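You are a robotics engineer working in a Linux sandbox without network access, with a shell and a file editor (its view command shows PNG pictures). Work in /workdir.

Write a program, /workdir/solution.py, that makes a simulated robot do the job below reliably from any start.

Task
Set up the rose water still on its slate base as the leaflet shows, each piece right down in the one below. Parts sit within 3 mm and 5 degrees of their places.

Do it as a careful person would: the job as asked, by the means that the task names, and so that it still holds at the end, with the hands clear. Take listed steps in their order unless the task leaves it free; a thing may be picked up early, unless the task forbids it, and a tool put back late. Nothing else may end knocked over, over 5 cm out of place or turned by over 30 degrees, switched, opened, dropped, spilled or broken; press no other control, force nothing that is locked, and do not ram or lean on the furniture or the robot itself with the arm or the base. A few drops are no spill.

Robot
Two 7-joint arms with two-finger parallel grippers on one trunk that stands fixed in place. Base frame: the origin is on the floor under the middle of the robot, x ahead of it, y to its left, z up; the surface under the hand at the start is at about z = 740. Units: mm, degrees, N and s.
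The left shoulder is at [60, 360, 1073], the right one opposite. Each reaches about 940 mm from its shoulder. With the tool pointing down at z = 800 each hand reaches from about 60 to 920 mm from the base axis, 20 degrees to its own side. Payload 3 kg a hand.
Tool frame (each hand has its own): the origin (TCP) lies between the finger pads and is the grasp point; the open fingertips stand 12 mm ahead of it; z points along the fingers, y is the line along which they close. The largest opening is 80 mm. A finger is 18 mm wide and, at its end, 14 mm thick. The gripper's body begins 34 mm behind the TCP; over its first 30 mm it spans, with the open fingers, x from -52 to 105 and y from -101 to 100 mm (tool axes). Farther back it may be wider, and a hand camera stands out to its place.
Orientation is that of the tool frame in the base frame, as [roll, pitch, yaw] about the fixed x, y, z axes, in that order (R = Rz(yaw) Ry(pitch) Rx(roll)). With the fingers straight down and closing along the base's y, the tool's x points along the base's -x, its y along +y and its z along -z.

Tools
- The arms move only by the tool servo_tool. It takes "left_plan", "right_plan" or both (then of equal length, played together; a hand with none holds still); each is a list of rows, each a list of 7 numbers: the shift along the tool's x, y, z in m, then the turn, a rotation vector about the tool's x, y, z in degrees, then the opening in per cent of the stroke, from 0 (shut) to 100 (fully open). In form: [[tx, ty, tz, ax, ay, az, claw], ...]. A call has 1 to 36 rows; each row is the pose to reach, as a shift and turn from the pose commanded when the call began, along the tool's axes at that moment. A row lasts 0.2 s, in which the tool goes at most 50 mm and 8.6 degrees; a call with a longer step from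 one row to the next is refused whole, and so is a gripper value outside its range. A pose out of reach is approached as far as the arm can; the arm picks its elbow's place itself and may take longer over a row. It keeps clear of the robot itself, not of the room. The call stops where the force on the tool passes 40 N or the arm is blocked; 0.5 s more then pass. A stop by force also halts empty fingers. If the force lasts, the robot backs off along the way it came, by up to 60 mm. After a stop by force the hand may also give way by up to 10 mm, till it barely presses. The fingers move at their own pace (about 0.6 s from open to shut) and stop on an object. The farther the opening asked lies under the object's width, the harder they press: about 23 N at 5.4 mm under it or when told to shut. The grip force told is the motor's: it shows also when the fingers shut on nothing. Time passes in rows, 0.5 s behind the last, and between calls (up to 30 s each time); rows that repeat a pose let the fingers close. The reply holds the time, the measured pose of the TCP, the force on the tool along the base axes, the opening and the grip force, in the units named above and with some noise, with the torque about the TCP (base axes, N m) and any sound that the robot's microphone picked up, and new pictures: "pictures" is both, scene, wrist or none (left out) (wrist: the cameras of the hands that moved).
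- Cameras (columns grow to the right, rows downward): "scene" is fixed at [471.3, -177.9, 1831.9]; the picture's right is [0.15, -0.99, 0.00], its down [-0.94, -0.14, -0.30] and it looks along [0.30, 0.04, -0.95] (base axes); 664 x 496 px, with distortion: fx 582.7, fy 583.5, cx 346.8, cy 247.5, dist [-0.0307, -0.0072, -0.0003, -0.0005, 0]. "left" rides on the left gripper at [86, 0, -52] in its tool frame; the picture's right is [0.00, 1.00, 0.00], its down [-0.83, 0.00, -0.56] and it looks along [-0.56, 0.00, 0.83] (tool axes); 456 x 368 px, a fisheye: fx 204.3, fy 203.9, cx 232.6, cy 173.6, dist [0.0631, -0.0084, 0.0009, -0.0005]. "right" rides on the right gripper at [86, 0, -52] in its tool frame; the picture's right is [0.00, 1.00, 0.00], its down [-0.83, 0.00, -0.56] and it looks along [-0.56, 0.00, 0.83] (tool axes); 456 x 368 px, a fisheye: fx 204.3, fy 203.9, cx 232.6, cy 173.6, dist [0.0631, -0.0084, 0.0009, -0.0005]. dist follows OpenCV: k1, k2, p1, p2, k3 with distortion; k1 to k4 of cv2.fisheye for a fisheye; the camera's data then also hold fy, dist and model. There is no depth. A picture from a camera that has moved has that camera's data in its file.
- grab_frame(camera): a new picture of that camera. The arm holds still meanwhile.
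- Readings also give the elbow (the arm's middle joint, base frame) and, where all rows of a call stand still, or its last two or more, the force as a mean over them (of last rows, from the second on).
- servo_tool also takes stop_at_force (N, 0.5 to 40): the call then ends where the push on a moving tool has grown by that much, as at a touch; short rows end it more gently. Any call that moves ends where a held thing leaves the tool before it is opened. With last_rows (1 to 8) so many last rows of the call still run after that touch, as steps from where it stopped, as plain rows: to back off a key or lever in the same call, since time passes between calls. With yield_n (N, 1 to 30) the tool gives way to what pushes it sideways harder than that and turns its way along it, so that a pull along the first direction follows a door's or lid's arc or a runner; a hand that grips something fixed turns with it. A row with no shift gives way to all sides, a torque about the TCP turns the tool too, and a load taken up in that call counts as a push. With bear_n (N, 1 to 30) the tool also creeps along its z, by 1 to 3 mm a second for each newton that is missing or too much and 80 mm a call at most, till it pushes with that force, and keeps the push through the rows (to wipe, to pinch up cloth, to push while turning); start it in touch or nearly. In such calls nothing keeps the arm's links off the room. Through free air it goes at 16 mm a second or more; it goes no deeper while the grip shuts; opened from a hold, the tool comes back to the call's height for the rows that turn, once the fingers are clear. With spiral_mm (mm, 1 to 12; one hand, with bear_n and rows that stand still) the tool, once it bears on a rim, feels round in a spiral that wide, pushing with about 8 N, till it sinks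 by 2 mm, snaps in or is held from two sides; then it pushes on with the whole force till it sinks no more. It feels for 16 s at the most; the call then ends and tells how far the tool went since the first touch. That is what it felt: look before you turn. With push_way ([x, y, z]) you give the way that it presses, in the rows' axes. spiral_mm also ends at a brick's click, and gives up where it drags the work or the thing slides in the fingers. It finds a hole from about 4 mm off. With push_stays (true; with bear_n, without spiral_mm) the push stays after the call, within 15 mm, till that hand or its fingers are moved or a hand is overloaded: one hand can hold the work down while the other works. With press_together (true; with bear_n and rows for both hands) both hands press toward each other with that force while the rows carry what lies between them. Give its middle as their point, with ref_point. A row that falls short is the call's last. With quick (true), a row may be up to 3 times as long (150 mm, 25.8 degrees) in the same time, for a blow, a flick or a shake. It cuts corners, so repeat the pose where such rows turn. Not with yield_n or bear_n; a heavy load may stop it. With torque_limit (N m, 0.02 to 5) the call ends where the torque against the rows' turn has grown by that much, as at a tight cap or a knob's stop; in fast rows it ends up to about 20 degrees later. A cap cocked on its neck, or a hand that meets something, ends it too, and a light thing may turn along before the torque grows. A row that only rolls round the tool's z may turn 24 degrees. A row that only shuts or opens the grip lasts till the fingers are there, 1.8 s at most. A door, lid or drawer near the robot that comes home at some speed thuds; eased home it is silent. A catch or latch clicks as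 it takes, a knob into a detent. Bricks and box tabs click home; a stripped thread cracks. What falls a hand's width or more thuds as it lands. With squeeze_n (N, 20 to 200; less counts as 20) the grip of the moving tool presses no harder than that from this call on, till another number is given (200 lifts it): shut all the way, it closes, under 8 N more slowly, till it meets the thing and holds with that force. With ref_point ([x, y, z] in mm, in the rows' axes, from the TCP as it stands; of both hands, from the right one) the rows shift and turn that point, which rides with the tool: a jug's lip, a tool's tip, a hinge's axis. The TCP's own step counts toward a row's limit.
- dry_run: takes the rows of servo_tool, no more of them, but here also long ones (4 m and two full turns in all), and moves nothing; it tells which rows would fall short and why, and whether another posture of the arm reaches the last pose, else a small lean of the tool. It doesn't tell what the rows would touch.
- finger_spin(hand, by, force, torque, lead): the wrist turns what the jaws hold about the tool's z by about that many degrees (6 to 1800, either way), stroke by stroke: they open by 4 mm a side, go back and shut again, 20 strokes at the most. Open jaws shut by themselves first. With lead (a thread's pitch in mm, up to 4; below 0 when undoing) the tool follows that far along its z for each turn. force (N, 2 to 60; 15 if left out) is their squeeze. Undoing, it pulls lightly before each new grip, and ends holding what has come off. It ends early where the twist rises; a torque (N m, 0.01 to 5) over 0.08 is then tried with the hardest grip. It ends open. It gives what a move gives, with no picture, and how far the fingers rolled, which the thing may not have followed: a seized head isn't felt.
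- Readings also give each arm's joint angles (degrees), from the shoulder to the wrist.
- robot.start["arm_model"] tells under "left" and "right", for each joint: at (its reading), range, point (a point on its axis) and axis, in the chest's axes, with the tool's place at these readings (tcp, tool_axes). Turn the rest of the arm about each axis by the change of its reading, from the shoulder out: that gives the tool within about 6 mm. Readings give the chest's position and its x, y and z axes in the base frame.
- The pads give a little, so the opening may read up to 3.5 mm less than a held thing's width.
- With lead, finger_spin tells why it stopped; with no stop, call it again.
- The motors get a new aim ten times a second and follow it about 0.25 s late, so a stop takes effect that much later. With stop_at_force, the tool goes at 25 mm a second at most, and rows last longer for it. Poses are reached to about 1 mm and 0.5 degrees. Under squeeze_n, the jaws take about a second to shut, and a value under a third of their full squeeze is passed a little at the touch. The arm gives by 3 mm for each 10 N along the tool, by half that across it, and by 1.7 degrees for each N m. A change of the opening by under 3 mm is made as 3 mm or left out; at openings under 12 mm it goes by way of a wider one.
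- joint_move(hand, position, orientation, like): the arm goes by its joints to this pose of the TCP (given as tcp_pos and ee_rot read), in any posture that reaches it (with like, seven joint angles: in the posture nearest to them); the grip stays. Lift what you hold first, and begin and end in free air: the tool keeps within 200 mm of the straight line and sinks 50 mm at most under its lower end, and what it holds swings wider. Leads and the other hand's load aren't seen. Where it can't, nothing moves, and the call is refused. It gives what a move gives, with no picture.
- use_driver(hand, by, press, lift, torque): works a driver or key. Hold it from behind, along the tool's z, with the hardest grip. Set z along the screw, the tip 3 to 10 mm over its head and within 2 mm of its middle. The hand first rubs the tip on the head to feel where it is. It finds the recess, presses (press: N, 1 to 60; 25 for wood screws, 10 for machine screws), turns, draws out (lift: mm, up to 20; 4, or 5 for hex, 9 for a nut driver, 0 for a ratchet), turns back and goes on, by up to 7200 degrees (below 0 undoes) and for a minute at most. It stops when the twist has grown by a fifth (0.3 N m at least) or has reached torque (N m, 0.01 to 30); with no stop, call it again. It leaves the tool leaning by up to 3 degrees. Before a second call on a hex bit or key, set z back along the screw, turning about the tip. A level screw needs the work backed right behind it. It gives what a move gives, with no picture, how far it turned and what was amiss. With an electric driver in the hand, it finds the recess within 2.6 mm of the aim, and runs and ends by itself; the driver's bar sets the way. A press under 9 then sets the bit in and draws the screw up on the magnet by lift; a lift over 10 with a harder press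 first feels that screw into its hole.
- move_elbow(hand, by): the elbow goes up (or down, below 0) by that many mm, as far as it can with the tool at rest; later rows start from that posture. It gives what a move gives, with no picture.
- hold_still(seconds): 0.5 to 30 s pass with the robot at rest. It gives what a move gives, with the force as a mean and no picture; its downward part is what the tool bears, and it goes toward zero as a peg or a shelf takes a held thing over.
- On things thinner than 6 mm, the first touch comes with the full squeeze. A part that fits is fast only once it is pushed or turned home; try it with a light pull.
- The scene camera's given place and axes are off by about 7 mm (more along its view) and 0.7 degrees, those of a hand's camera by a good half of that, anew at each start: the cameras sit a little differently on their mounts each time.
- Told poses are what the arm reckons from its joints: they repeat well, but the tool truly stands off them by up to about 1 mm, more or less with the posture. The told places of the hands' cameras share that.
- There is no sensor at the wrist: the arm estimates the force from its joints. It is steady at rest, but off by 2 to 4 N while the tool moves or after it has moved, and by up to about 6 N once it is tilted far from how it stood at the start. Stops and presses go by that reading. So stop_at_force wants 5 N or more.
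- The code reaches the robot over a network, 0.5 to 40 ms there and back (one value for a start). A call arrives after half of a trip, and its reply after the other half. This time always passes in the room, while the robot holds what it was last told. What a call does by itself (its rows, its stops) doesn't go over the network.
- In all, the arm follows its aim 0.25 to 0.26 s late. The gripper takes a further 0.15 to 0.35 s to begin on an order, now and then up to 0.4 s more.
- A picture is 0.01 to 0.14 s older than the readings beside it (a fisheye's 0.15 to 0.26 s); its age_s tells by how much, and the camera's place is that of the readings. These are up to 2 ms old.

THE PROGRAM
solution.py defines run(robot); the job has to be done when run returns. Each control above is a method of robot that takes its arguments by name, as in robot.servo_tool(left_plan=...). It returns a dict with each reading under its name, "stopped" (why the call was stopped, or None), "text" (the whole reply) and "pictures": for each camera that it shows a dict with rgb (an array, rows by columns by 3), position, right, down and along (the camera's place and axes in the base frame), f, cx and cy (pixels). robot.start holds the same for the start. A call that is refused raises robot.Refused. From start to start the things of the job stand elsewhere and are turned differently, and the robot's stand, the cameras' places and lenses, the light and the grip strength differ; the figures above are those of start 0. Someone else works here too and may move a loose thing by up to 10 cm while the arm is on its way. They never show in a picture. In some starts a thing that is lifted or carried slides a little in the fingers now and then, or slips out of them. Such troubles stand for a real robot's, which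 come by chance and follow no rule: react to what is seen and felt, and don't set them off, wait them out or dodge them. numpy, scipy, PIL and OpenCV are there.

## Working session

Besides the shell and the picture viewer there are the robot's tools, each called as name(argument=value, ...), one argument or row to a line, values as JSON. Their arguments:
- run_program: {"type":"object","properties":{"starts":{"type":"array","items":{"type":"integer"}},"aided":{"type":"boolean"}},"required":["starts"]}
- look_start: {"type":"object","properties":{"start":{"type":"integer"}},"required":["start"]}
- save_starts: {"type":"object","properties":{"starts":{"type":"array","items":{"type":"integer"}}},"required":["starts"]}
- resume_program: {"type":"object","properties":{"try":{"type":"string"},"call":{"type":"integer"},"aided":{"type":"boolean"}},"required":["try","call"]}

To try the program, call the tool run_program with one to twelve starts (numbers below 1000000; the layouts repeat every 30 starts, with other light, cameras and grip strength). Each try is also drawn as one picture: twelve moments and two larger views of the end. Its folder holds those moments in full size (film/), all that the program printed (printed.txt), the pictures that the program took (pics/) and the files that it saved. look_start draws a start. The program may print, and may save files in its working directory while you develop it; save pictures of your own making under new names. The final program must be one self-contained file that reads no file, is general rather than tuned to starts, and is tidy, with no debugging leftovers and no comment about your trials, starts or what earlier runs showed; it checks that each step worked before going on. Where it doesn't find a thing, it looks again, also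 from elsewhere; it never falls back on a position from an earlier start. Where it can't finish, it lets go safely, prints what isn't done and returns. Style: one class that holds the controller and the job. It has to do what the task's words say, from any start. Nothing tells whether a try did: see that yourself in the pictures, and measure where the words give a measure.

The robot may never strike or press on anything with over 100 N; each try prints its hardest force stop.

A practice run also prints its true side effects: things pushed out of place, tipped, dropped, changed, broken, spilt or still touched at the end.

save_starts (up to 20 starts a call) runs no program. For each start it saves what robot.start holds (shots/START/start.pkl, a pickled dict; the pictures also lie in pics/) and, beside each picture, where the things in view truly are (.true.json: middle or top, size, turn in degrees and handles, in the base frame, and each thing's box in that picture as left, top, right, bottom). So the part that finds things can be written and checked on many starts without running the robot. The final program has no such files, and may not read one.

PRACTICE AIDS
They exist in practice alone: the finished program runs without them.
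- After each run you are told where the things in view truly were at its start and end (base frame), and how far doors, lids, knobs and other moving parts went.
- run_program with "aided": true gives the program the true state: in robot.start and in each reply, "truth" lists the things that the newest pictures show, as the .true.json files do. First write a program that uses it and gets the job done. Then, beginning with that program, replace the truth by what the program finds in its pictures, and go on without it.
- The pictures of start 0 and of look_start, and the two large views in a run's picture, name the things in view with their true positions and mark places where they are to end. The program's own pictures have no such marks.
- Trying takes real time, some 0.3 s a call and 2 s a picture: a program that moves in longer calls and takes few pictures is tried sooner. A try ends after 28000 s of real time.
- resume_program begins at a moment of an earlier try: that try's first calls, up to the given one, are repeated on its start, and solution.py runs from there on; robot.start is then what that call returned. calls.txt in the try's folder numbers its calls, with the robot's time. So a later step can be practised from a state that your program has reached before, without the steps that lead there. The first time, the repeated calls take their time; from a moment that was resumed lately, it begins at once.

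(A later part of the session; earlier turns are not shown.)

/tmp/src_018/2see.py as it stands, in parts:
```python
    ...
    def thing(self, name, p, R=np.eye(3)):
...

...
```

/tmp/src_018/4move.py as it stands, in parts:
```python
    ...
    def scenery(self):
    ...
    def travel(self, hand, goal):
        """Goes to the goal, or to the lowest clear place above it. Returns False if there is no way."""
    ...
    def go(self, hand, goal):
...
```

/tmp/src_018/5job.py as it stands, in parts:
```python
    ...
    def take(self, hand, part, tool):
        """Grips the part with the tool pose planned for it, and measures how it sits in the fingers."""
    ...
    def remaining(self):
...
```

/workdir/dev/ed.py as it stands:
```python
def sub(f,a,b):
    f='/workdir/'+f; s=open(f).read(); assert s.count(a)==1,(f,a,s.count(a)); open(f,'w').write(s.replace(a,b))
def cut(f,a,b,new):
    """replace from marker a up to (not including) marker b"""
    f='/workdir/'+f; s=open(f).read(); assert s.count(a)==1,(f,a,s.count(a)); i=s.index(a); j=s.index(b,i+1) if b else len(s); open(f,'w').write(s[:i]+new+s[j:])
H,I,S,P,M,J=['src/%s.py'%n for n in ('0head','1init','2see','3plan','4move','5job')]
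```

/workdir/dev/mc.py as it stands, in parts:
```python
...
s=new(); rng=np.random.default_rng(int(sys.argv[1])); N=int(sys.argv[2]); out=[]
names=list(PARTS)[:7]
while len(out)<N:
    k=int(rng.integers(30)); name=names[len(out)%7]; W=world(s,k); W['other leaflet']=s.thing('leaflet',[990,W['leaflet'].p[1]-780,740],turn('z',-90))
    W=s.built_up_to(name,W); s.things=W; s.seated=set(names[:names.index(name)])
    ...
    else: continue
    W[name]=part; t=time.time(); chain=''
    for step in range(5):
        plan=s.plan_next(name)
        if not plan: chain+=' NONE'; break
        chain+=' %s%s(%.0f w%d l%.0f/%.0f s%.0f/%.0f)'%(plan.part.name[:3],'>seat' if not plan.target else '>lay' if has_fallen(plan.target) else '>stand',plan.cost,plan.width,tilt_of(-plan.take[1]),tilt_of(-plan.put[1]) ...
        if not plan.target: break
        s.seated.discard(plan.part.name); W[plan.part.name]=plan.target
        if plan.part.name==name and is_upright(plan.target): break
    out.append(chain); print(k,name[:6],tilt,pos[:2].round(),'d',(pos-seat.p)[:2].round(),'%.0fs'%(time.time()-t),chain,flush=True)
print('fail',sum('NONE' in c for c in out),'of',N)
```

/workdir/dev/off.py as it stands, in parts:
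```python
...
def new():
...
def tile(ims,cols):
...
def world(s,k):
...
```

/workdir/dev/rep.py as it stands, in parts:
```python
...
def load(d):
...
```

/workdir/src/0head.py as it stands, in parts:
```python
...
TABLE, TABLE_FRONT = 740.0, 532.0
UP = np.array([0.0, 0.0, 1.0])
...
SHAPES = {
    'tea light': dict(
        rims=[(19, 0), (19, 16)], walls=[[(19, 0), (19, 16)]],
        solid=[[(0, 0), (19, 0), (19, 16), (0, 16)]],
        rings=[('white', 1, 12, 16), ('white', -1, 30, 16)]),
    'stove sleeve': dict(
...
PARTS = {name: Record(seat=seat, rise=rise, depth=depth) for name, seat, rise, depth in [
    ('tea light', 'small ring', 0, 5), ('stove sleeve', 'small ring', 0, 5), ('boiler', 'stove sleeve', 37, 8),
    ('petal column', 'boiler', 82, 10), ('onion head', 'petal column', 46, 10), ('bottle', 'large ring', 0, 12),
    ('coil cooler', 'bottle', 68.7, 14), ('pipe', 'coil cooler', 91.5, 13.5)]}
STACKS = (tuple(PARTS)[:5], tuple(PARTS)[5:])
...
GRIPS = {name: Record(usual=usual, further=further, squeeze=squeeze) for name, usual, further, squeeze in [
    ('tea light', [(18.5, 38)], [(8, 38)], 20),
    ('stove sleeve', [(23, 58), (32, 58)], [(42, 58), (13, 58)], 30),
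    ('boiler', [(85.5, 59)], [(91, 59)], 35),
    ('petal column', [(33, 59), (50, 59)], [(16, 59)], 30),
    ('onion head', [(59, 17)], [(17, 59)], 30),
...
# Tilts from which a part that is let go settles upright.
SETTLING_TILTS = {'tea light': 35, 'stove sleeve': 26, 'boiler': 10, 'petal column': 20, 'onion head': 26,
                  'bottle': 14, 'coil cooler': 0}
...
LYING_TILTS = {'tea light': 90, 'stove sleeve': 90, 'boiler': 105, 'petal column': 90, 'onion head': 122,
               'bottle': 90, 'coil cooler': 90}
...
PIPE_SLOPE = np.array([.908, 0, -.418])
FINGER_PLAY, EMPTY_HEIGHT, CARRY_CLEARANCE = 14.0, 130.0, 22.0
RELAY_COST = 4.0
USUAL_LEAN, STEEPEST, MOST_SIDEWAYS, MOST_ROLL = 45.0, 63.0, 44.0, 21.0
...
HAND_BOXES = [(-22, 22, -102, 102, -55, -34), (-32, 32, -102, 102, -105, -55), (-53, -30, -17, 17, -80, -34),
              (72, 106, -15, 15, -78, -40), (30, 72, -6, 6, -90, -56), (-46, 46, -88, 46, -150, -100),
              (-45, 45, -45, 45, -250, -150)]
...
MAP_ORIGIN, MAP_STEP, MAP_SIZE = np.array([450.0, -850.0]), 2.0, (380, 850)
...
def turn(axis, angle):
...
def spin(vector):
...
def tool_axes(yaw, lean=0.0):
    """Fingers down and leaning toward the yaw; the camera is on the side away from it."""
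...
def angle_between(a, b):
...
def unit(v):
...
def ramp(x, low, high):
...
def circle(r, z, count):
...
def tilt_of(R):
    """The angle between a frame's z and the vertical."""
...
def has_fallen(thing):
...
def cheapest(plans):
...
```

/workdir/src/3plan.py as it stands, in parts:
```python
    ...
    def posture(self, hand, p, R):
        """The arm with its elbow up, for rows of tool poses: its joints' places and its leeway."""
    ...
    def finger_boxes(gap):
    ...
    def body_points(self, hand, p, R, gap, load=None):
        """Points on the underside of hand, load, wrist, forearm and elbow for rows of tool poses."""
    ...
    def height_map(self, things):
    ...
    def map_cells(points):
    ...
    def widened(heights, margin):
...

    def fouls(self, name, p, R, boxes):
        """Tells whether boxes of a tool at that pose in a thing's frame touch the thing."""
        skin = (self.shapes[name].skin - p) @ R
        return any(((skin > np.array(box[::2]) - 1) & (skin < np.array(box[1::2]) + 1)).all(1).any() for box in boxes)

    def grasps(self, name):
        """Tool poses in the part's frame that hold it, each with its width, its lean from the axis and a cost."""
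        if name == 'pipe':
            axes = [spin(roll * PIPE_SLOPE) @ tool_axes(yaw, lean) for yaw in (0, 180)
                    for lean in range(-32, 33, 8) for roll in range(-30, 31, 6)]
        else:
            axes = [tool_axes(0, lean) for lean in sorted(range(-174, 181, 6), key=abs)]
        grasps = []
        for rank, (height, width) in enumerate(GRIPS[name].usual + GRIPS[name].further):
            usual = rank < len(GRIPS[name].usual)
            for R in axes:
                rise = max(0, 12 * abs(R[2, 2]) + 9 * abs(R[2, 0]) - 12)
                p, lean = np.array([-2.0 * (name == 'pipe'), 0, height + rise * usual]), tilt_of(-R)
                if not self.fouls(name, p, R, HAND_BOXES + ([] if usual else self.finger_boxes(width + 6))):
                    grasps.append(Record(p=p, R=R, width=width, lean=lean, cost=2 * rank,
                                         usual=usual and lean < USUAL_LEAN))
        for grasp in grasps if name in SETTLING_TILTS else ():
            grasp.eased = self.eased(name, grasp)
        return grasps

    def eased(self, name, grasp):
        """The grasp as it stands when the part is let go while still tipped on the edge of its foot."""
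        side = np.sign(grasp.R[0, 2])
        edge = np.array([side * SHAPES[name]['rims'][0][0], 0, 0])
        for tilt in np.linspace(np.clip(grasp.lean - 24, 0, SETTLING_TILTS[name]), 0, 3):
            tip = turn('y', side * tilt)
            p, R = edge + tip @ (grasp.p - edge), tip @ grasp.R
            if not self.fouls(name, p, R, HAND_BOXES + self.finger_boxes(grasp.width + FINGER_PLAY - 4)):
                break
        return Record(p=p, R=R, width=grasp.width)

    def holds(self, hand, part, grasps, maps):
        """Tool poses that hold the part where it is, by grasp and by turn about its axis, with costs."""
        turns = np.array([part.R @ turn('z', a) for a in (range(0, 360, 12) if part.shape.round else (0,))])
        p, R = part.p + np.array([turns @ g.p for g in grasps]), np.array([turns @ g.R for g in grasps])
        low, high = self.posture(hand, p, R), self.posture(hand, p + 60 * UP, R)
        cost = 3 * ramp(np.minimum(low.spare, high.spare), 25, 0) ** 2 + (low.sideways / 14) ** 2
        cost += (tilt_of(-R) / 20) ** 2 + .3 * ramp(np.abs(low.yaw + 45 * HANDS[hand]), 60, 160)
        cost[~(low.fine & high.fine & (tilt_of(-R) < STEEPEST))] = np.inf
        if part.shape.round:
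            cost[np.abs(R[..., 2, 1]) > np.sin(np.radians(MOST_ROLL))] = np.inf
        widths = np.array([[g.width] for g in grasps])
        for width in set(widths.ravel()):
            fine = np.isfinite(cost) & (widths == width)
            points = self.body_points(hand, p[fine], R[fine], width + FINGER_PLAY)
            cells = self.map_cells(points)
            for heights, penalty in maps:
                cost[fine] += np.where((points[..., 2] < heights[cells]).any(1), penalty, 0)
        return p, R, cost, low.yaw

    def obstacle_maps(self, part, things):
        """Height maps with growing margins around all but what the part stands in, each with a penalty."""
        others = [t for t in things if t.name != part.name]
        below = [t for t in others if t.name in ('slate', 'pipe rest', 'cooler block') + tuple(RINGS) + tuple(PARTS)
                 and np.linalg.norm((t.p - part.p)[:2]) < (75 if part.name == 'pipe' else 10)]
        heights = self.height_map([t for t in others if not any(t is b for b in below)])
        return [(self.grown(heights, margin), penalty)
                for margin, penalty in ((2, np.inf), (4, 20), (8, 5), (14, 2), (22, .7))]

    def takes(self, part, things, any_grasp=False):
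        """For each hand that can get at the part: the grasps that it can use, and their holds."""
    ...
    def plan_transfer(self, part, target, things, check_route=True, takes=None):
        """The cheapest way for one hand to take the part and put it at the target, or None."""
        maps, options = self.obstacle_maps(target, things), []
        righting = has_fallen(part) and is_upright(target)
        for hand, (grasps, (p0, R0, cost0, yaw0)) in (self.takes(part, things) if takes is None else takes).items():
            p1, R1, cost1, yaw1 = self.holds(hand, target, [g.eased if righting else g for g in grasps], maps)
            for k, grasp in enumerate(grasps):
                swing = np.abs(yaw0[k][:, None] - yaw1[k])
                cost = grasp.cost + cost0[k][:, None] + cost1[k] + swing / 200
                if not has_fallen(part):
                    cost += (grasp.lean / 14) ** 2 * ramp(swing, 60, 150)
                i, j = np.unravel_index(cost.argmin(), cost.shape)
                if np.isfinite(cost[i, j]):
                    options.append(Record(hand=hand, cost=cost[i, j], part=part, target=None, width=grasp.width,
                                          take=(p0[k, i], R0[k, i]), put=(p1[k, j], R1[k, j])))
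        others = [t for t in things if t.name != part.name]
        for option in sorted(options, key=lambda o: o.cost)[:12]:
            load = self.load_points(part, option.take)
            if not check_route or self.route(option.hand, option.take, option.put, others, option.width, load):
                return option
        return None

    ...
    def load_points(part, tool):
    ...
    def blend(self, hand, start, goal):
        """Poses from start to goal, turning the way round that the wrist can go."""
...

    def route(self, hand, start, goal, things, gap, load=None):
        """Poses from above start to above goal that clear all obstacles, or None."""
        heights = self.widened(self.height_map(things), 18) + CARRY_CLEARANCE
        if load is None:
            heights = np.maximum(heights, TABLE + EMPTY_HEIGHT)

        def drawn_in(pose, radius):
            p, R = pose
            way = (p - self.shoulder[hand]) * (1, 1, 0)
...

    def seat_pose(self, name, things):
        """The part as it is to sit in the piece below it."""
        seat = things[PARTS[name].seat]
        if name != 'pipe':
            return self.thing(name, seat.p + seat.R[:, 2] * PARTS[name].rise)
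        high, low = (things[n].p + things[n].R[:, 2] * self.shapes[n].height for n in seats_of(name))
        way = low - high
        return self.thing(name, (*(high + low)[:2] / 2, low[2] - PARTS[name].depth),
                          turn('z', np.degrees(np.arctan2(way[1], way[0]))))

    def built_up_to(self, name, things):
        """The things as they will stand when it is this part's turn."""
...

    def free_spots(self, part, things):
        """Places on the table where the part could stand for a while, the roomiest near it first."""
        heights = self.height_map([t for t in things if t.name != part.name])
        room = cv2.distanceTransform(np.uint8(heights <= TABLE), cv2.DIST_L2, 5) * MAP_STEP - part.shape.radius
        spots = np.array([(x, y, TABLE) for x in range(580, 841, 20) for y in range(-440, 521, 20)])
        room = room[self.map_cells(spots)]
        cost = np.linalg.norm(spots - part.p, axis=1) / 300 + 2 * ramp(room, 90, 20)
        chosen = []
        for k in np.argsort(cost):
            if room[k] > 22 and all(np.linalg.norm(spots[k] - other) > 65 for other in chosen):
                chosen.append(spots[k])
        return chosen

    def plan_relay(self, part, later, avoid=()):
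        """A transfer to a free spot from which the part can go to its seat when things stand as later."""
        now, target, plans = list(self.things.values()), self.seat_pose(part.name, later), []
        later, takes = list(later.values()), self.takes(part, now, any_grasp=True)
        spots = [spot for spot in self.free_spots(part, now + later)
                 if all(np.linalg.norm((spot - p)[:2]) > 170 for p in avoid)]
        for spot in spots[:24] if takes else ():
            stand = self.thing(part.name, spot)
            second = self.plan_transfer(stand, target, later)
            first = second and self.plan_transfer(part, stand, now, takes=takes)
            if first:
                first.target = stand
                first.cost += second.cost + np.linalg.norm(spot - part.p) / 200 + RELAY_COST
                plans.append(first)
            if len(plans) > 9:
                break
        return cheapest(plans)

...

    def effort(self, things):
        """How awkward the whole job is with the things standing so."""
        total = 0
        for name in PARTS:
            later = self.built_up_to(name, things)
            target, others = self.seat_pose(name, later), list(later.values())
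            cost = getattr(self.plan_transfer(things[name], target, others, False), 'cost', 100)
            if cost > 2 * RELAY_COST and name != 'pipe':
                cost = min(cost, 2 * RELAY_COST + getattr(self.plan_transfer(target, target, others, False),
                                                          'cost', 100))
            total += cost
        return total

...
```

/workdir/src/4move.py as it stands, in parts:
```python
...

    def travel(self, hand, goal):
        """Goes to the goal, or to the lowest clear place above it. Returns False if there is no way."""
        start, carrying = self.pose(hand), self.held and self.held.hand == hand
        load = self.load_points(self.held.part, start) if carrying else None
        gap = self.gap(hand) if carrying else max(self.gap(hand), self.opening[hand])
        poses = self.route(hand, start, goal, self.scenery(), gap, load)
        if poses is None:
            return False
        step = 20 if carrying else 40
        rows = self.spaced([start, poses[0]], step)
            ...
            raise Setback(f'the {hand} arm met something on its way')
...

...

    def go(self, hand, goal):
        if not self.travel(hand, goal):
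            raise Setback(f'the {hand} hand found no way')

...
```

```bash
cd /workdir/dev; python3 - <<'E'
from ed import *
sub('dev/mc.py',"""k=int(rng.integers(30)); name=names[len(out)%7]; W=world(s,k); W['other leaflet']=s.thing('leaflet',[990,W['leaflet'].p[1]-780,740],turn('z',-90))""",
"""f=FS[rng.integers(len(FS))]; k=f.split('start')[1].split('/')[0]; name=names[len(out)%7]; W,s.table_end=pickle.load(open(f,'rb')); W={n:s.thing(*v) for n,v in W.items()}""")
sub('dev/mc.py',"names=list(PARTS)[:7]","names=list(PARTS)[:7]; FS=sorted(glob.glob('/workdir/runs/018*/world.pkl')+glob.glob('/workdir/runs/01[45]*/world.pkl'))")
E
(OMP_NUM_THREADS=1 timeout 500 python3 mc.py 1 28 > /tmp/mc1.txt 2>&1 &  OMP_NUM_THREADS=1 timeout 500 python3 mc.py 2 28 > /tmp/mc2.txt 2>&1; wait); cat /tmp/mc1.txt /tmp/mc2.txt | cut -c1-150
```

```text
12 tea li 0 [854. 282.] d [ 89. 114.] 4s  boi>stand(35 w59 l31/56 s31/3) tea>seat(4 w38 l6/6 s1/1)
13 stove  90 [732. 195.] d [-52.  16.] 5s  sto>stand(12 w58 l32/34 s1/1)
19 boiler 105 [824.  14.] d [ -52. -116.] 0s  NONE
4 petal  0 [821.  77.] d [  88. -104.] 0s  pet>seat(3 w59 l12/12 s2/1)
0 onion  122 [834.  73.] d [-47. 106.] 12s  NONE
5 bottle 90 [776.  -2.] d [ -17. -111.] 5s  bot>stand(49 w54 l32/53 s19/2)
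18 coil c 90 [ 683. -236.] d [-87. -95.] 6s  coi>stand(48 w54 l32/60 s4/3)
18 tea li 90 [818. 120.] d [ 50. 141.] 0s  NONE
2 stove  90 [766. 228.] d [ -6. 124.] 5s  sto>stand(17 w58 l27/40 s24/2)
5 boiler 105 [708.  18.] d [  32. -119.] 0s  NONE
6 petal  90 [625.  43.] d [-113.   94.] 5s  pet>stand(14 w59 l38/34 s5/5)
19 onion  122 [849. 249.] d [-27. 119.] 11s  NONE
15 bottle 0 [772. 200.] d [-10. 133.] 0s  bot>seat(0 w54 l6/6 s4/4)
4 coil c 90 [710. -44.] d [ -12. -106.] 16s  coi>lay(25 w54 l17/17 s17/1) coi>stand(16 w54 l36/54 s6/1)
6 tea li 90 [868.  16.] d [130.  66.] 0s  NONE
16 stove  0 [677. -30.] d [-105.  -20.] 0s  sto>seat(1 w58 l6/6 s3/1)
19 boiler 105 [788.  16.] d [ -88. -114.] 11s  boi>lay(31 w59 l24/21 s20/1) boi>stand(24 w59 l39/56 s1/2)
3 petal  0 [649. 129.] d [-96. -32.] 0s  pet>seat(2 w59 l18/18 s1/3)
6 onion  122 [844. -87.] d [105. -36.] 0s  NONE
11 bottle 90 [616. -40.] d [-114.  -59.] 3s  bot>stand(17 w54 l32/53 s17/2)
2 coil c 90 [ 847. -123.] d [  55. -109.] 0s  NONE
5 tea li 0 [706.  86.] d [ 29. -52.] 0s  tea>seat(0 w38 l0/0 s0/0)
11 stove  90 [816.   5.] d [-30. -50.] 3s  sto>stand(23 w58 l27/40 s14/3)
3 boiler 105 [690. 100.] d [-55. -61.] 2s  boi>stand(27 w59 l39/56 s38/2)
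19 petal  90 [786. 242.] d [-90. 112.] 8s  pet>lay(14 w59 l0/0 s0/0) pet>stand(16 w59 l43/28 s5/2)
4 onion  0 [624. 198.] d [-109.   16.] 0s  oni>seat(8 w17 l24/24 s20/1)
16 bottle 90 [ 868. -155.] d [108. -26.] 8s  bot>lay(50 w54 l12/0 s1/0) bot>stand(16 w54 l32/53 s14/3)
4 coil c 90 [619. 121.] d [-102.   59.] 13s  coi>lay(56 w54 l17/12 s17/0) coi>stand(15 w54 l42/48 s1/1)
fail 8 of 28
17 tea li 90 [791. -76.] d [ 20. -46.] 10s  tea>lay(16 w38 l6/6 s2/3) tea>stand(10 w38 l18/37 s11/4)
5 stove  0 [573. 184.] d [-104.   47.] 1s  sto>seat(1 w58 l0/0 s0/0)
4 boiler 0 [791. 114.] d [ 57. -67.] 0s  boi>seat(0 w59 l0/0 s0/0)
0 petal  90 [ 882. -136.] d [   0. -103.] 5s  pet>stand(23 w59 l30/40 s15/2)
3 onion  0 [762. 275.] d [ 17. 115.] 0s  oni>seat(1 w17 l0/0 s0/0)
13 bottle 90 [733.  12.] d [-54. -47.] 11s  bot>lay(16 w54 l0/0 s0/0) bot>stand(17 w54 l38/47 s8/7)
12 coil c 90 [643.  79.] d [-109.   31.] 19s  coi>lay(24 w54 l17/12 s10/11) coi>stand(17 w54 l43/48 s1/9)
4 tea li 0 [697. 149.] d [-37. -33.] 0s  tea>seat(1 w38 l0/0 s0/0)
1 stove  90 [630.  97.] d [-121.   42.] 5s  sto>stand(15 w58 l32/34 s24/2)
0 boiler 105 [ 871. -180.] d [ -11. -147.] 0s  NONE
4 petal  90 [702. 288.] d [-31. 107.] 13s  pet>lay(21 w59 l22/18 s16/1) pet>stand(13 w59 l36/34 s1/3)
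5 onion  122 [563. 125.] d [-114.  -13.] 7s  NONE
8 bottle 0 [891. -26.] d [120.  53.] 0s  NONE
19 coil c 90 [618. 143.] d [-138.   11.] 5s  coi>stand(21 w54 l32/60 s28/1)
4 tea li 90 [768. 267.] d [34. 86.] 5s  tea>stand(21 w38 l6/49 s6/6)
12 stove  0 [712. 121.] d [-53. -47.] 0s  sto>seat(1 w58 l0/0 s0/0)
1 boiler 105 [801. 126.] d [50. 72.] 0s  NONE
6 petal  0 [883. -84.] d [145. -34.] 5s  pet>seat(15 w59 l24/24 s1/0)
17 onion  122 [876.   0.] d [104.  30.] 0s  NONE
8 bottle 90 [886. -36.] d [115.  43.] 0s  NONE
11 coil c 90 [586.  31.] d [-144.   12.] 4s  coi>stand(21 w54 l36/54 s22/2)
14 tea li 90 [806. -16.] d [  55. -130.] 10s  tea>lay(50 w38 l24/24 s16/14) tea>stand(15 w38 l30/25 s13/14)
3 stove  90 [810.  68.] d [ 65. -92.] 0s  NONE
6 boiler 0 [646.  52.] d [-93. 102.] 0s  boi>seat(0 w59 l0/0 s0/0)
3 petal  0 [851. 245.] d [106.  85.] 0s  pet>seat(1 w59 l6/6 s4/4)
1 onion  0 [845.  87.] d [94. 32.] 0s  NONE
15 bottle 90 [828. 124.] d [46. 57.] 3s  bot>stand(19 w54 l32/53 s27/2)
2 coil c 90 [852. -46.] d [ 60. -33.] 0s  NONE
fail 9 of 28
```

```bash
cd /workdir/dev; python3 - <<'E'
from ed import *
sub('dev/mc.py',"if not plan: chain+=' NONE'; break","""if not plan:
            chain+=' NONE'; part=W[name]; G=s.part_grasps[name]; tk=s.takes(part,list(W.values()),True)
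            chain+=' takes%s'%{h:len(v[0]) for h,v in tk.items()}
            chain+=' free%s'%{h:len(v[0]) for h,v in s.takes(part,[],True).items()}
            chain+=' w/o:'+str([n[:6] for n in W if n!=name and not tk and s.takes(part,[t for m,t in W.items() if m!=n],True)])
            if not tk and s.takes(part,[t for m,t in W.items() if m not in s.seated],True): chain+=' UNSTACK'
            pickle.dump(({n:(t.name,t.p,t.R) for n,t in W.items()},s.table_end,s.seated,name),open('/tmp/mcf_%s_%d.pkl'%(sys.argv[1],len(out)),'wb'))
            break""")
sub('dev/mc.py',"    W[name]=part; t=time.time()","    if len(sys.argv)>3 and str(len(out)) not in sys.argv[3].split(','): out.append(''); continue\n    W[name]=part; t=time.time()")
sub('dev/mc.py',"print(k,name[:6]","print(len(out)-1,':',k,name[:6]")
E
(OMP_NUM_THREADS=1 timeout 500 python3 mc.py 1 28 2,4,7,9,11,14,18,20 > /tmp/mc1.txt 2>&1 &  OMP_NUM_THREADS=1 timeout 500 python3 mc.py 2 28 9,11,12,16,18,19,22,25,27 > /tmp/mc2.txt 2>&1; wait); cat /tmp/mc1.txt /tmp/mc2.txt | cut -c1-190
```

```text
2 : 19 boiler 105 [824.  14.] d [ -52. -116.] 1s  NONE takes{} free{} w/o:[]
4 : 0 onion  122 [834.  73.] d [-47. 106.] 10s  NONE takes{'left': 4} free{'left': 10} w/o:[]
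7 : 18 tea li 90 [818. 120.] d [ 50. 141.] 1s  NONE takes{} free{'left': 13} w/o:[]
9 : 5 boiler 105 [708.  18.] d [  32. -119.] 1s  NONE takes{} free{'left': 12, 'right': 10} w/o:['bottle']
11 : 19 onion  122 [849. 249.] d [-27. 119.] 7s  NONE takes{'left': 5} free{'left': 15} w/o:[]
14 : 6 tea li 90 [868.  16.] d [130.  66.] 1s  NONE takes{} free{'right': 3} w/o:[]
18 : 6 onion  122 [844. -87.] d [105. -36.] 1s  NONE takes{} free{'right': 12} w/o:[] UNSTACK
20 : 2 coil c 90 [ 847. -123.] d [  55. -109.] 1s  NONE takes{} free{'right': 14} w/o:[]
fail 8 of 28
9 : 0 boiler 105 [ 871. -180.] d [ -11. -147.] 1s  NONE takes{} free{} w/o:[]
11 : 5 onion  122 [563. 125.] d [-114.  -13.] 6s  NONE takes{'right': 1} free{'left': 29, 'right': 27} w/o:[]
12 : 8 bottle 0 [891. -26.] d [120.  53.] 1s  NONE takes{} free{'right': 5} w/o:[] UNSTACK
16 : 1 boiler 105 [801. 126.] d [50. 72.] 1s  NONE takes{} free{'left': 18, 'right': 20} w/o:['stove '] UNSTACK
18 : 17 onion  122 [876.   0.] d [104.  30.] 1s  NONE takes{} free{} w/o:[]
19 : 8 bottle 90 [886. -36.] d [115.  43.] 1s  NONE takes{} free{} w/o:[]
22 : 3 stove  90 [810.  68.] d [ 65. -92.] 1s  NONE takes{} free{'left': 37, 'right': 5} w/o:['coil c']
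25 : 1 onion  0 [845.  87.] d [94. 32.] 1s  NONE takes{} free{'left': 16} w/o:[] UNSTACK
27 : 2 coil c 90 [852. -46.] d [ 60. -33.] 1s  NONE takes{} free{'right': 9} w/o:[]
fail 9 of 28
```

```bash
cd /workdir/dev; cat > t3.py <<'E'
from off import *
s=new(); name=sys.argv[1]
for g in s.part_grasps[name]:
    if g.R[0,2]>=0 and g.lean>30 and g.lean%12<1: print('z%.0f w%d lean %.0f eased %.0f z %.0f'%(g.p[2],g.width,g.lean,tilt_of(-g.eased.R),g.eased.p[2]),end='; ')
print()
for spot in ([620,100,740],[700,200,740],[760,300,740]):
  spot=np.array(spot,float); line=''
  for yaw in range(0,360,30):
    laid=s.laid(name,spot,turn('z',yaw)@turn('y',LYING_TILTS[name]))
    tk=s.takes(laid,[],True); plan=s.plan_transfer(laid,s.thing(name,spot),[],takes=tk); p2=s.plan_transfer(laid,s.thing(name,spot),[],False,takes=tk)
    line+=' %d:%s/%s/%s'%(yaw,'%.0f'%min(g.lean for v in tk.values() for g in v[0]) if tk else '-','%.0f'%p2.cost if p2 else '-','%.0f'%plan.cost if plan else '-')
  print(spot,line)
E
python3 t3.py 'onion head'; python3 t3.py boiler;  python3 t3.py 'coil cooler'
```

```text
z62 w17 lean 36 eased 24 z 66; z62 w17 lean 48 eased 24 z 67; z59 w17 lean 72 eased 46 z 64; z59 w17 lean 84 eased 58 z 64; z59 w17 lean 96 eased 70 z 64; z17 w59 lean 48 eased 48 z 17; z17 w59 lean 72 eased 59 z 22; z17 w59 lean 84 eased 71 z 22; z17 w59 lean 96 eased 96 z 17; z17 w59 lean 108 eased 108 z 17; z17 w59 lean 144 eased 144 z 17; z17 w59 lean 156 eased 156 z 17; z17 w59 lean 180 eased 167 z 22; 
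[620. 100. 740.]  0:72/-/- 30:66/-/- 60:72/-/- 90:84/-/- 120:78/-/- 150:78/-/- 180:72/-/- 210:78/-/- 240:78/-/- 270:66/-/- 300:66/-/- 330:72/-/-
[700. 200. 740.]  0:84/-/- 30:72/-/- 60:72/-/- 90:90/-/- 120:90/-/- 150:90/-/- 180:72/-/- 210:66/-/- 240:78/-/- 270:72/-/- 300:72/-/- 330:84/-/-
[760. 300. 740.]  0:96/-/- 30:90/-/- 60:78/-/- 90:90/-/- 120:90/-/- 150:90/-/- 180:84/-/- 210:72/-/- 240:72/-/- 270:78/-/- 300:78/-/- 330:90/-/-
z88 w59 lean 36 eased 26 z 91; z88 w59 lean 48 eased 38 z 91; z86 w59 lean 72 eased 72 z 86; z86 w59 lean 84 eased 84 z 86; z91 w59 lean 36 eased 26 z 94; z91 w59 lean 48 eased 38 z 94; z91 w59 lean 72 eased 72 z 91; z91 w59 lean 84 eased 84 z 91; 
[620. 100. 740.]  0:66/21/21 30:48/17/17 60:54/21/21 90:72/-/- 120:66/28/28 150:60/25/25 180:54/20/20 210:60/20/20 240:60/21/21 270:48/17/17 300:60/18/18 330:66/29/29
[700. 200. 740.]  0:78/-/- 30:66/29/29 60:54/22/22 90:72/-/- 120:72/-/- 150:66/22/- 180:54/16/17 210:54/13/23 240:66/30/30 270:54/23/23 300:66/28/28 330:78/-/-
[760. 300. 740.]  0:-/-/- 30:84/-/- 60:60/25/25 90:60/26/26 120:72/-/- 150:72/-/- 180:66/-/- 210:60/21/21 240:60/25/25 270:60/24/24 300:72/-/- 330:84/-/-
z78 w54 lean 36 eased 36 z 78; z78 w54 lean 48 eased 48 z 78; z75 w54 lean 72 eased 72 z 75; z75 w54 lean 84 eased 84 z 75; z75 w54 lean 96 eased 96 z 75; z75 w54 lean 108 eased 108 z 75; z90 w54 lean 36 eased 36 z 90; z90 w54 lean 48 eased 48 z 90; z87 w54 lean 72 eased 72 z 87; z87 w54 lean 84 eased 84 z 87; z87 w54 lean 96 eased 96 z 87; z87 w54 lean 108 eased 108 z 87; z52 w54 lean 84 eased 84 z 52; z52 w54 lean 96 eased 96 z 52; z22 w54 lean 84 eased 84 z 22; z22 w54 lean 96 eased 96 z 22; z22 w54 lean 108 eased 108 z 22; z22 w54 lean 144 eased 144 z 22; z22 w54 lean 156 eased 156 z 22; z22 w54 lean 180 eased 180 z 22; 
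[620. 100. 740.]  0:48/15/15 30:36/16/16 60:42/20/20 90:60/22/22 120:48/19/19 150:48/18/18 180:42/16/16 210:42/15/15 240:48/20/20 270:36/16/16 300:42/14/14 330:48/16/16
[700. 200. 740.]  0:60/-/- 30:48/21/21 60:36/19/19 90:60/-/- 120:60/-/- 150:60/20/- 180:42/14/16 210:36/12/14 240:48/13/24 270:42/14/19 300:48/21/21 330:60/-/-
[760. 300. 740.]  0:72/-/- 30:66/-/- 60:48/22/22 90:60/-/- 120:60/-/- 150:60/-/- 180:54/20/20 210:42/16/16 240:48/22/22 270:48/22/22 300:54/25/25 330:66/-/-
```

```bash
cd /workdir/dev; python3 - <<'E'
from ed import *
cut(P,"    def fouls","    def holds",'''    def grasps(self, name):
        """Tool poses in the part's frame that hold it, each with its width, its lean from the axis and a cost."""
        if name == 'pipe':
            axes = [spin(roll * PIPE_SLOPE) @ tool_axes(yaw, lean) for yaw in (0, 180)
                    for lean in range(-32, 33, 8) for roll in range(-30, 31, 6)]
        else:
            axes = [tool_axes(0, lean) for lean in sorted(range(-174, 181, 6), key=abs)]
        grasps = []
        for rank, (height, width) in enumerate(GRIPS[name].usual + GRIPS[name].further):
            usual = rank < len(GRIPS[name].usual)
            boxes = HAND_BOXES + ([] if usual else self.finger_boxes(width + 6))
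            for R in axes:
                back = max(0, 12 * abs(R[2, 2]) + 9 * abs(R[2, 0]) - 12) * UP if usual else -4 * R[:, 2]
                p, lean = np.array([-2.0 * (name == 'pipe'), 0, height]) + back, tilt_of(-R)
                skin = (self.shapes[name].skin - p) @ R
                if not any(((skin > np.array(box[::2]) - 1) & (skin < np.array(box[1::2]) + 1)).all(1).any()
                           for box in boxes):
                    grasps.append(Record(p=p, R=R, width=width, lean=lean, cost=2 * rank,
                                         usual=usual and lean < USUAL_LEAN))
        return grasps

    @staticmethod
    def eased(name, grasp):
        """The grasp as it stands when the part is let go while still tipped on the edge of its foot."""
        side = np.sign(grasp.R[0, 2])
        edge = np.array([side * SHAPES[name]['rims'][0][0], 0, 0])
        tip = turn('y', side * np.clip(grasp.lean - 30, 0, SETTLING_TILTS[name]))
        return Record(p=edge + tip @ (grasp.p - edge), R=tip @ grasp.R, width=grasp.width)

''')
sub(P,"            p1, R1, cost1, yaw1 = self.holds(hand, target, [g.eased if righting else g for g in grasps], maps)\n","            puts = [self.eased(part.name, g) for g in grasps] if righting else grasps\n            p1, R1, cost1, yaw1 = self.holds(hand, target, puts, maps)\n")
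sub(H,"'onion head': 26","'onion head': 30")
E
python3 t3.py 'onion head' 2>&1 | tail -3; sed -i 's/^for g in s.part_grasps.*/for g in []:/' t3.py;  python3 t3.py 'onion head'
```

```text
    if g.R[0,2]>=0 and g.lean>30 and g.lean%12<1: print('z%.0f w%d lean %.0f eased %.0f z %.0f'%(g.p[2],g.width,g.lean,tilt_of(-g.eased.R),g.eased.p[2]),end='; ')
                                                                                                                                ^^^^^^^
AttributeError: 'types.SimpleNamespace' object has no attribute 'eased'

[620. 100. 740.]  0:72/-/- 30:66/-/- 60:72/-/- 90:84/-/- 120:78/-/- 150:78/-/- 180:72/-/- 210:78/-/- 240:78/-/- 270:66/-/- 300:66/-/- 330:78/-/-
[700. 200. 740.]  0:84/-/- 30:72/-/- 60:72/-/- 90:90/-/- 120:90/-/- 150:90/-/- 180:72/-/- 210:66/-/- 240:78/-/- 270:72/-/- 300:72/-/- 330:84/-/-
[760. 300. 740.]  0:96/-/- 30:90/-/- 60:78/-/- 90:90/-/- 120:90/-/- 150:90/-/- 180:84/-/- 210:72/-/- 240:72/-/- 270:78/-/- 300:78/-/- 330:90/-/-
```

```bash
cd /workdir/dev; cat > t4.py <<'E'
from off import *
s=new(); name='onion head'; spot=np.array([660,200,740.]); st=s.thing(name,spot); maps=s.obstacle_maps(st,[])
laid=s.laid(name,spot,turn('z',180)@turn('y',122))
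for g in s.part_grasps[name]:
    if g.R[0,2]>=0 and 50<g.lean<100:
        e=s.eased(name,g); p,R,c,y=s.holds('left',st,[e],maps); p,R,c0,y=s.holds('left',st,[e],[])
        f=np.isfinite(c0[0]); pts=s.body_points('left',p[0][f],R[0][f],73) if f.any() else None
        print(g.width,g.lean.round(),e.p,tilt_of(-e.R).round(),np.isfinite(c).sum(),f.sum(),None if pts is None else (pts[...,2].min(1).max().round(),), np.isfinite(s.holds('left',laid,[g],maps)[2]).sum())
E
python3 t4.py
```

```text
17 54.0 [27.15  0.   66.4 ] 30.0 22 22 (np.float64(788.0),) 0
17 60.0 [33.81  0.   65.4 ] 30.0 23 23 (np.float64(787.0),) 0
17 66.0 [33.47  0.   64.8 ] 36.0 22 22 (np.float64(775.0),) 0
17 72.0 [33.05  0.   64.08] 42.0 18 18 (np.float64(763.0),) 0
17 78.0 [32.92  0.   63.85] 48.0 12 12 (np.float64(752.0),) 0
17 84.0 [32.92  0.   63.85] 54.0 7 7 (np.float64(742.0),) 0
17 90.0 [32.92  0.   63.85] 60.0 0 3 (np.float64(732.0),) 0
17 96.0 [32.92  0.   63.85] 66.0 0 0 None 0
59 54.0 [ 7.12  0.   29.37] 30.0 22 22 (np.float64(751.0),) 0
59 60.0 [ 9.92  0.   30.94] 30.0 22 22 (np.float64(753.0),) 0
59 66.0 [ 9.57  0.   30.71] 36.0 0 20 (np.float64(741.0),) 0
59 72.0 [ 9.24  0.   30.45] 42.0 0 17 (np.float64(729.0),) 0
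59 78.0 [ 8.94  0.   30.15] 48.0 0 10 (np.float64(718.0),) 0
59 84.0 [ 8.68  0.   29.82] 54.0 0 3 (np.float64(708.0),) 1
59 90.0 [ 8.45  0.   29.47] 60.0 0 2 (np.float64(698.0),) 3
59 96.0 [ 8.26  0.   29.1 ] 66.0 0 0 None 3
```

```bash
cd /workdir/dev; python3 - <<'E'
from ed import *
sub(H,"'onion head': 30","'onion head': 37")
sub(P,"np.clip(grasp.lean - 30, 0, SETTLING_TILTS[name])","np.clip(grasp.lean - 26, 0, SETTLING_TILTS[name])")
E
sed -i 's/g.R\[0,2\]>=0 and 50<g.lean<100/g.width>30 and 50<g.lean<100/' t4.py; python3 t4.py;  python3 t3.py 'onion head'
```

```text
59 54.0 [-9.21  0.   30.58] 26.0 24 24 (np.float64(755.0),) 0
59 54.0 [ 9.21  0.   30.58] 26.0 23 23 (np.float64(755.0),) 0
59 60.0 [-12.11   0.    31.95] 26.0 24 24 (np.float64(757.0),) 0
59 60.0 [12.11  0.   31.95] 26.0 23 23 (np.float64(757.0),) 0
59 66.0 [-13.43   0.    32.42] 29.0 24 24 (np.float64(757.0),) 0
59 66.0 [13.43  0.   32.42] 29.0 22 22 (np.float64(756.0),) 0
59 72.0 [-13.07   0.    32.2 ] 35.0 24 24 (np.float64(757.0),) 0
59 72.0 [13.07  0.   32.2 ] 35.0 22 22 (np.float64(744.0),) 0
59 78.0 [-12.74   0.    31.94] 41.0 20 20 (np.float64(756.0),) 0
59 78.0 [12.74  0.   31.94] 41.0 0 17 (np.float64(733.0),) 0
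59 84.0 [-12.44   0.    31.65] 47.0 15 15 (np.float64(756.0),) 0
59 84.0 [12.44  0.   31.65] 47.0 0 11 (np.float64(721.0),) 1
59 90.0 [-12.17   0.    31.33] 53.0 7 7 (np.float64(749.0),) 3
59 90.0 [12.17  0.   31.33] 53.0 0 3 (np.float64(711.0),) 3
59 96.0 [-11.94   0.    30.98] 59.0 3 3 (np.float64(743.0),) 3
59 96.0 [11.94  0.   30.98] 59.0 0 2 (np.float64(701.0),) 3

[620. 100. 740.]  0:72/14/14 30:66/15/15 60:72/19/19 90:84/18/18 120:78/15/15 150:78/15/15 180:72/15/15 210:78/17/17 240:78/20/20 270:66/17/17 300:66/14/14 330:78/16/16
[700. 200. 740.]  0:84/20/20 30:72/18/18 60:72/19/19 90:90/24/24 120:90/21/21 150:90/20/20 180:72/14/20 210:66/13/20 240:78/13/24 270:72/14/19 300:72/19/19 330:84/21/21
[760. 300. 740.]  0:96/-/- 30:90/23/23 60:78/23/23 90:90/25/25 120:90/22/22 150:90/20/20 180:84/20/20 210:72/18/18 240:72/22/22 270:78/-/- 300:78/-/- 330:90/-/-
```

```bash
cd /workdir/dev; python3 - <<'E'
from ed import *
cut(P,"    def plan_relay","    def effort",'''    def plan_relay(self, part, now, avoid=()):
        """A transfer to a free spot from which the part can go to its seat when its turn comes."""
        later, plans = self.built_up_to(part.name, self.things), []
        target, later = self.seat_pose(part.name, later), list(later.values())
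        takes = self.takes(part, now, any_grasp=True)
        spots = [spot for spot in self.free_spots(part, now + later)
                 if all(np.linalg.norm((spot - p)[:2]) > 170 for p in avoid)]
        for spot in spots[:24] if takes else ():
            stand = self.thing(part.name, spot)
            second = self.plan_transfer(stand, target, later)
            first = second and self.plan_transfer(part, stand, now, takes=takes)
            if first:
                first.target = stand
                first.cost += second.cost + np.linalg.norm(spot - part.p) / 200 + RELAY_COST
                plans.append(first)
            if len(plans) > 9:
                break
        return cheapest(plans)

    def plan_turn(self, part, now):
        """A transfer that lays a fallen part so that a hand can set it upright from there."""
        takes, plans = self.takes(part, now, any_grasp=True), []
        for spot in self.free_spots(part, now)[:8] if takes else ():
            for yaw in range(0, 360, 60):
                laid = self.laid(part.name, spot, turn('z', yaw) @ turn('y', LYING_TILTS[part.name]))
                first = self.plan_transfer(part, laid, now, takes=takes)
                second = first and self.plan_transfer(laid, self.thing(part.name, spot), now,
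                                                      takes=self.takes(laid, now, any_grasp=True))
                if second:
                    first.target = laid
                    first.cost += second.cost + np.linalg.norm(spot - part.p) / 200 + RELAY_COST
                    plans.append(first)
            if len(plans) > 5:
                break
        return cheapest(plans)

    def plan_aside(self, part, now):
        """A transfer that brings a part to a better place on the table."""
        relay = self.plan_relay(part, now)
        if has_fallen(part) and not (relay and relay.cost < 7 * RELAY_COST):
            return cheapest([relay, self.plan_turn(part, now)])
        return relay

    def plan_part(self, name):
        """The next transfer for a part: to its seat, or to a better place to take it from."""
        part, later = self.things[name], self.built_up_to(name, self.things)
        direct = not has_fallen(part) and self.plan_transfer(part, self.seat_pose(name, later), list(later.values()))
        if name == 'pipe' or (direct and direct.cost < 2 * RELAY_COST):
            return direct
        return cheapest([direct, self.plan_aside(part, list(self.things.values()))])

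    def plan_clearing(self, name):
        """A transfer that takes a later part out of this one's way."""
        part, target, plans = self.things[name], self.seat_pose(name, self.things), []
        for other in (self.things[n] for n in self.remaining() if n not in (name, 'pipe')):
            if min(np.linalg.norm((other.p - t.p)[:2]) for t in (part, target)) < 190:
                freed = self.plan_transfer(part, target, [t for t in self.things.values() if t is not other])
                plan = freed and self.plan_relay(other, list(self.things.values()), (part.p, target.p))
                if plan:
                    plan.cost += freed.cost
                    plans.append(plan)
        return cheapest(plans)

    def plan_freeing(self, name):
        """A transfer that begins to take away what hems a part in, be it loose parts or the top of a stack."""
        part, now = self.things[name], list(self.things.values())
        loose = sorted((n for n in self.remaining() if n not in (name, 'pipe')),
                       key=lambda n: np.linalg.norm(self.things[n].p - part.p))[:2]
        first, second = ([n for n in reversed(stack) if n in self.seated] for stack in STACKS)
        groups = [near + first[:i] + second[:j] for near in ([], loose[:1], loose[1:], loose)
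                  for i in range(len(first) + 1) for j in range(len(second) + 1)]
        chances = set()
        for group in sorted(groups, key=len):
            rest = [t for t in now if t.name not in group]
            chance = sum(np.isfinite(holds[2]).sum() for _, holds in self.takes(part, rest, True).values())
            if group and chance not in chances and self.plan_aside(part, rest):
                plan = self.plan_relay(self.things[group[0]], now, [part.p])
                if plan:
                    return plan
            chances.add(chance)
        return None

    def plan_next(self, name):
        """The transfer that best brings on the part whose turn it is."""
        plan = self.plan_part(name)
        if not has_fallen(self.things[name]) and name == self.remaining()[0] and not (
                plan and plan.cost < 3 * RELAY_COST):
            plan = cheapest([plan, self.plan_clearing(name)])
        return plan or self.plan_freeing(name)

''')
E
(OMP_NUM_THREADS=1 timeout 560 python3 mc.py 1 28 2,4,7,9,11,14,18,20 > /tmp/mc1.txt 2>&1 &  OMP_NUM_THREADS=1 timeout 560 python3 mc.py 2 28 9,11,12,16,18,19,22,25,27 > /tmp/mc2.txt 2>&1; wait); cat /tmp/mc1.txt /tmp/mc2.txt | cut -c1-230
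```

```text
2 : 19 boiler 105 [824.  14.] d [ -52. -116.] 1s  NONE takes{} free{} w/o:[]
4 : 0 onion  122 [834.  73.] d [-47. 106.] 11s  oni>lay(27 w59 l23/8 s8/6) oni>stand(25 w59 l34/53 s15/1)
7 : 18 tea li 90 [818. 120.] d [ 50. 141.] 17s  pet>stand(12 w59 l24/24 s4/4) boi>stand(5 w59 l0/0 s0/0) tea>stand(12 w38 l18/37 s18/2)
9 : 5 boiler 105 [708.  18.] d [  32. -119.] 14s  bot>stand(9 w54 l0/0 s0/0) boi>stand(22 w59 l35/62 s10/1)
11 : 19 onion  122 [849. 249.] d [-27. 119.] 3s  oni>stand(22 w59 l34/53 s21/2)
14 : 6 tea li 90 [868.  16.] d [130.  66.] 1s  NONE takes{} free{'right': 3} w/o:[]
18 : 6 onion  122 [844. -87.] d [105. -36.] 41s  pet>stand(5 w59 l0/0 s0/0) boi>stand(5 w59 l0/0 s0/0) oni>lay(28 w59 l18/26 s9/9) oni>stand(17 w59 l34/53 s7/4)
20 : 2 coil c 90 [ 847. -123.] d [  55. -109.] 3s  NONE takes{} free{'right': 15} w/o:[]
fail 3 of 28
9 : 0 boiler 105 [ 871. -180.] d [ -11. -147.] 1s  NONE takes{} free{} w/o:[]
11 : 5 onion  122 [563. 125.] d [-114.  -13.] 12s  oni>lay(26 w59 l26/14 s19/1) oni>stand(17 w59 l26/59 s1/1)
12 : 8 bottle 0 [891. -26.] d [120.  53.] 39s  oni>stand(6 w17 l6/6 s0/1) pet>stand(5 w59 l0/0 s0/0) boi>stand(5 w59 l0/0 s0/0) bot>stand(19 w54 l42/42 s1/4)
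16 : 1 boiler 105 [801. 126.] d [50. 72.] 19s  sto>stand(14 w58 l18/18 s2/1) boi>stand(21 w59 l35/62 s22/0)
18 : 17 onion  122 [876.   0.] d [104.  30.] 2s  NONE takes{} free{} w/o:[]
19 : 8 bottle 90 [886. -36.] d [115.  43.] 2s  NONE takes{} free{} w/o:[]
22 : 3 stove  90 [810.  68.] d [ 65. -92.] 22s  coi>stand(14 w54 l30/30 s3/3) sto>stand(23 w58 l13/58 s4/15)
25 : 1 onion  0 [845.  87.] d [94. 32.] 23s  pet>stand(5 w59 l0/0 s0/0) boi>stand(5 w59 l0/0 s0/0) oni>stand(7 w17 l18/18 s4/2)
27 : 2 coil c 90 [852. -46.] d [ 60. -33.] 3s  NONE takes{} free{'right': 11} w/o:[]
fail 4 of 28
```

```bash
cd /workdir/dev; python3 - <<'E'
from ed import *
cut(P,"    def route","    def seat_pose",'''    def headroom(self, things):
        return self.widened(self.height_map(things), 18) + CARRY_CLEARANCE

    def route(self, hand, start, goal, heights, gap, load=None, via=None):
        """The lowest poses from above start to above goal that stay over a height map, or None."""
        if load is None:
            heights = np.maximum(heights, TABLE + EMPTY_HEIGHT)

        def drawn_in(pose, radius):
            p, R = pose
            way = (p - self.shoulder[hand]) * (1, 1, 0)
            if load is None:
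                R = tool_axes(self.posture(hand, p, R).yaw)
            return p - unit(way) * max(0, np.linalg.norm(way) - radius), R

        detours = [[]] + [[drawn_in(start, radius), drawn_in(goal, radius)] for radius in (740, 680, 620)]
        for detour in ([[via]] if via else []) + detours:
            stops = [start] + detour + [goal]
            p, R = (np.array(v) for v in zip(*[pose for a, b in zip(stops, stops[1:])
                                               for pose in self.blend(hand, a, b)]))
            for _ in range(2):
                points = self.body_points(hand, p, R, gap, load)
                need = p[:, 2] + (heights[self.map_cells(points)] - points[..., 2]).max(1)
                need[[0, -1]] = np.maximum(need[[0, -1]], (start[0][2], goal[0][2]))
                need = ndimage.grey_closing(ndimage.maximum_filter1d(need, 5), 99 if load is None else 5)
                climb = 20 if load is None else 45
                p[:, 2] = (need - climb * np.abs(np.subtract.outer(*[np.arange(len(p))] * 2))).max(1)
            moved = np.linalg.norm((p - start[0])[:, :2], axis=1) > 20
            moved |= np.array([angle_between(r, start[1]) > 10 for r in R])
            moved[-1] = True
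            if p[:, 2].max() < 1250 and self.posture(hand, p, R).fine[moved].all():
                return list(zip(p, R))
        return None

    def plan_via(self, plan):
        """A pose to carry a part by, so that it stays low over open table and clear of the table's edge, or None."""
        others = [t for t in self.things.values() if t is not plan.part]
        heights, room = self.headroom(others), self.room_map(others)
        load, (take, put) = self.load_points(plan.part, plan.take), (plan.take, plan.put)
        options = []
        for via in [None] + [(put[0] + distance * turn('z', way)[:, 0], put[1])
                             for distance in (120, 165) for way in range(100, 261, 20)]:
            poses = self.route(plan.hand, take, put, heights, plan.width, load, via)
            if poses:
                p = np.array([take[0]] + [p for p, _ in poses])
                fall = np.clip(p[:, 2] - take[0][2], 0, 120) / 40
                harm = 1 + 3 * ramp(p[:, 0], 750, 850) + 3 * ramp(p[:, 0], 640, 560) + ramp(room[self.map_cells(p)], 80, 30)
                options.append(Record(via=via, cost=(fall * harm + .2)[1:] @ np.linalg.norm(np.diff(p, axis=0), axis=1)))
        return cheapest(options).via if options else None

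''')
sub(P,'''        others = [t for t in things if t.name != part.name]
        for option in sorted(options, key=lambda o: o.cost)[:12]:
            load = self.load_points(part, option.take)
            if not check_route or self.route(option.hand, option.take, option.put, others, option.width, load):
                return option
''','''        if not (options and check_route):
            return cheapest(options)
        heights = self.headroom([t for t in things if t.name != part.name])
        for option in sorted(options, key=lambda o: o.cost)[:12]:
            if self.route(option.hand, option.take, option.put, heights, option.width,
                          self.load_points(part, option.take)):
                return option
''')
sub(P,'''    def free_spots(self, part, things):
        """Places on the table where the part could stand for a while, the roomiest near it first."""
        heights = self.height_map([t for t in things if t.name != part.name])
        room = cv2.distanceTransform(np.uint8(heights <= TABLE), cv2.DIST_L2, 5) * MAP_STEP - part.shape.radius
''','''    def room_map(self, things):
        """The distance from each cell of the table to the nearest thing."""
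        return cv2.distanceTransform(np.uint8(self.height_map(things) <= TABLE), cv2.DIST_L2, 5) * MAP_STEP

    def free_spots(self, part, things):
        """Places on the table where the part could stand for a while, the roomiest near it first."""
        room = self.room_map([t for t in things if t.name != part.name]) - part.shape.radius
''')
sub(M,'''    def travel(self, hand, goal):''','''    def travel(self, hand, goal, via=None):''')
sub(M,"poses = self.route(hand, start, goal, self.scenery(), gap, load)","poses = self.route(hand, start, goal, self.headroom(self.scenery()), gap, load, via)")
sub(M,'''    def go(self, hand, goal):
        if not self.travel(hand, goal):''','''    def go(self, hand, goal, via=None):
        if not self.travel(hand, goal, via):''')
E
cat > t5.py <<'E'
from off import *
s=new(); ims=[]
for f in sorted(glob.glob('/workdir/runs/018*/world.pkl'))[:6]:
    W,s.table_end=pickle.load(open(f,'rb')); W={n:s.thing(*v) for n,v in W.items()}; s.things=W
    h=s.height_map(W.values()); im=cv2.applyColorMap(np.uint8(np.clip(h-740,0,255)),cv2.COLORMAP_BONE); im[h<=740]=255; im=np.ascontiguousarray(im)
    for name in PARTS:
        s.things=s.built_up_to(name,W); plan=s.plan_part(name)
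        if not plan: print('none',name); continue
        t=time.time(); via=s.plan_via(plan); t=time.time()-t; others=[x for x in s.things.values() if x is not plan.part]
        poses=s.route(plan.hand,plan.take,plan.put,s.headroom(others),plan.width,s.load_points(plan.part,plan.take),via)
        for p,_ in poses:
            i,j=s.map_cells(p); c=cv2.applyColorMap(np.uint8([[min(255,(p[2]-plan.take[0][2])*1.5)]]),cv2.COLORMAP_TURBO)[0,0]; cv2.circle(im,(int(j),int(i)),2,c.tolist(),-1)
        print(name[:3],'%.1fs'%t,via is not None,end='; ')
    print(); im[41]=0; ims.append(cv2.resize(im[:280,150:720][::-1,::-1],None,fx=1.2,fy=1.2))
cv2.imwrite('/tmp/a.png',tile(ims,2))
E
python3 t5.py
```

```text
tea 0.2s True; sto 0.3s False; boi 0.3s True; pet 0.3s True; oni 0.3s True; bot 0.3s True; coi 0.2s True; pip 0.3s True; 
tea 0.2s False; sto 0.2s True; boi 0.2s True; pet 0.2s True; oni 0.3s True; bot 0.2s True; coi 0.3s True; pip 0.3s True; 
tea 0.2s True; sto 0.3s True; boi 0.4s True; pet 0.3s True; oni 0.3s True; bot 0.3s True; coi 0.3s True; pip 0.5s True; 
tea 0.3s True; sto 0.3s True; boi 0.3s False; pet 0.3s True; oni 0.3s True; bot 0.2s True; coi 0.3s True; pip 0.3s True; 
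tea 0.2s True; sto 0.2s True; boi 0.3s False; pet 0.3s True; oni 0.3s True; bot 0.3s True; coi 0.3s True; pip 0.3s True; 
tea 0.2s True; sto 0.3s True; boi 0.2s True; pet 0.3s True; oni 0.3s False; bot 0.2s True; coi 0.3s True; pip 0.3s True; 
```

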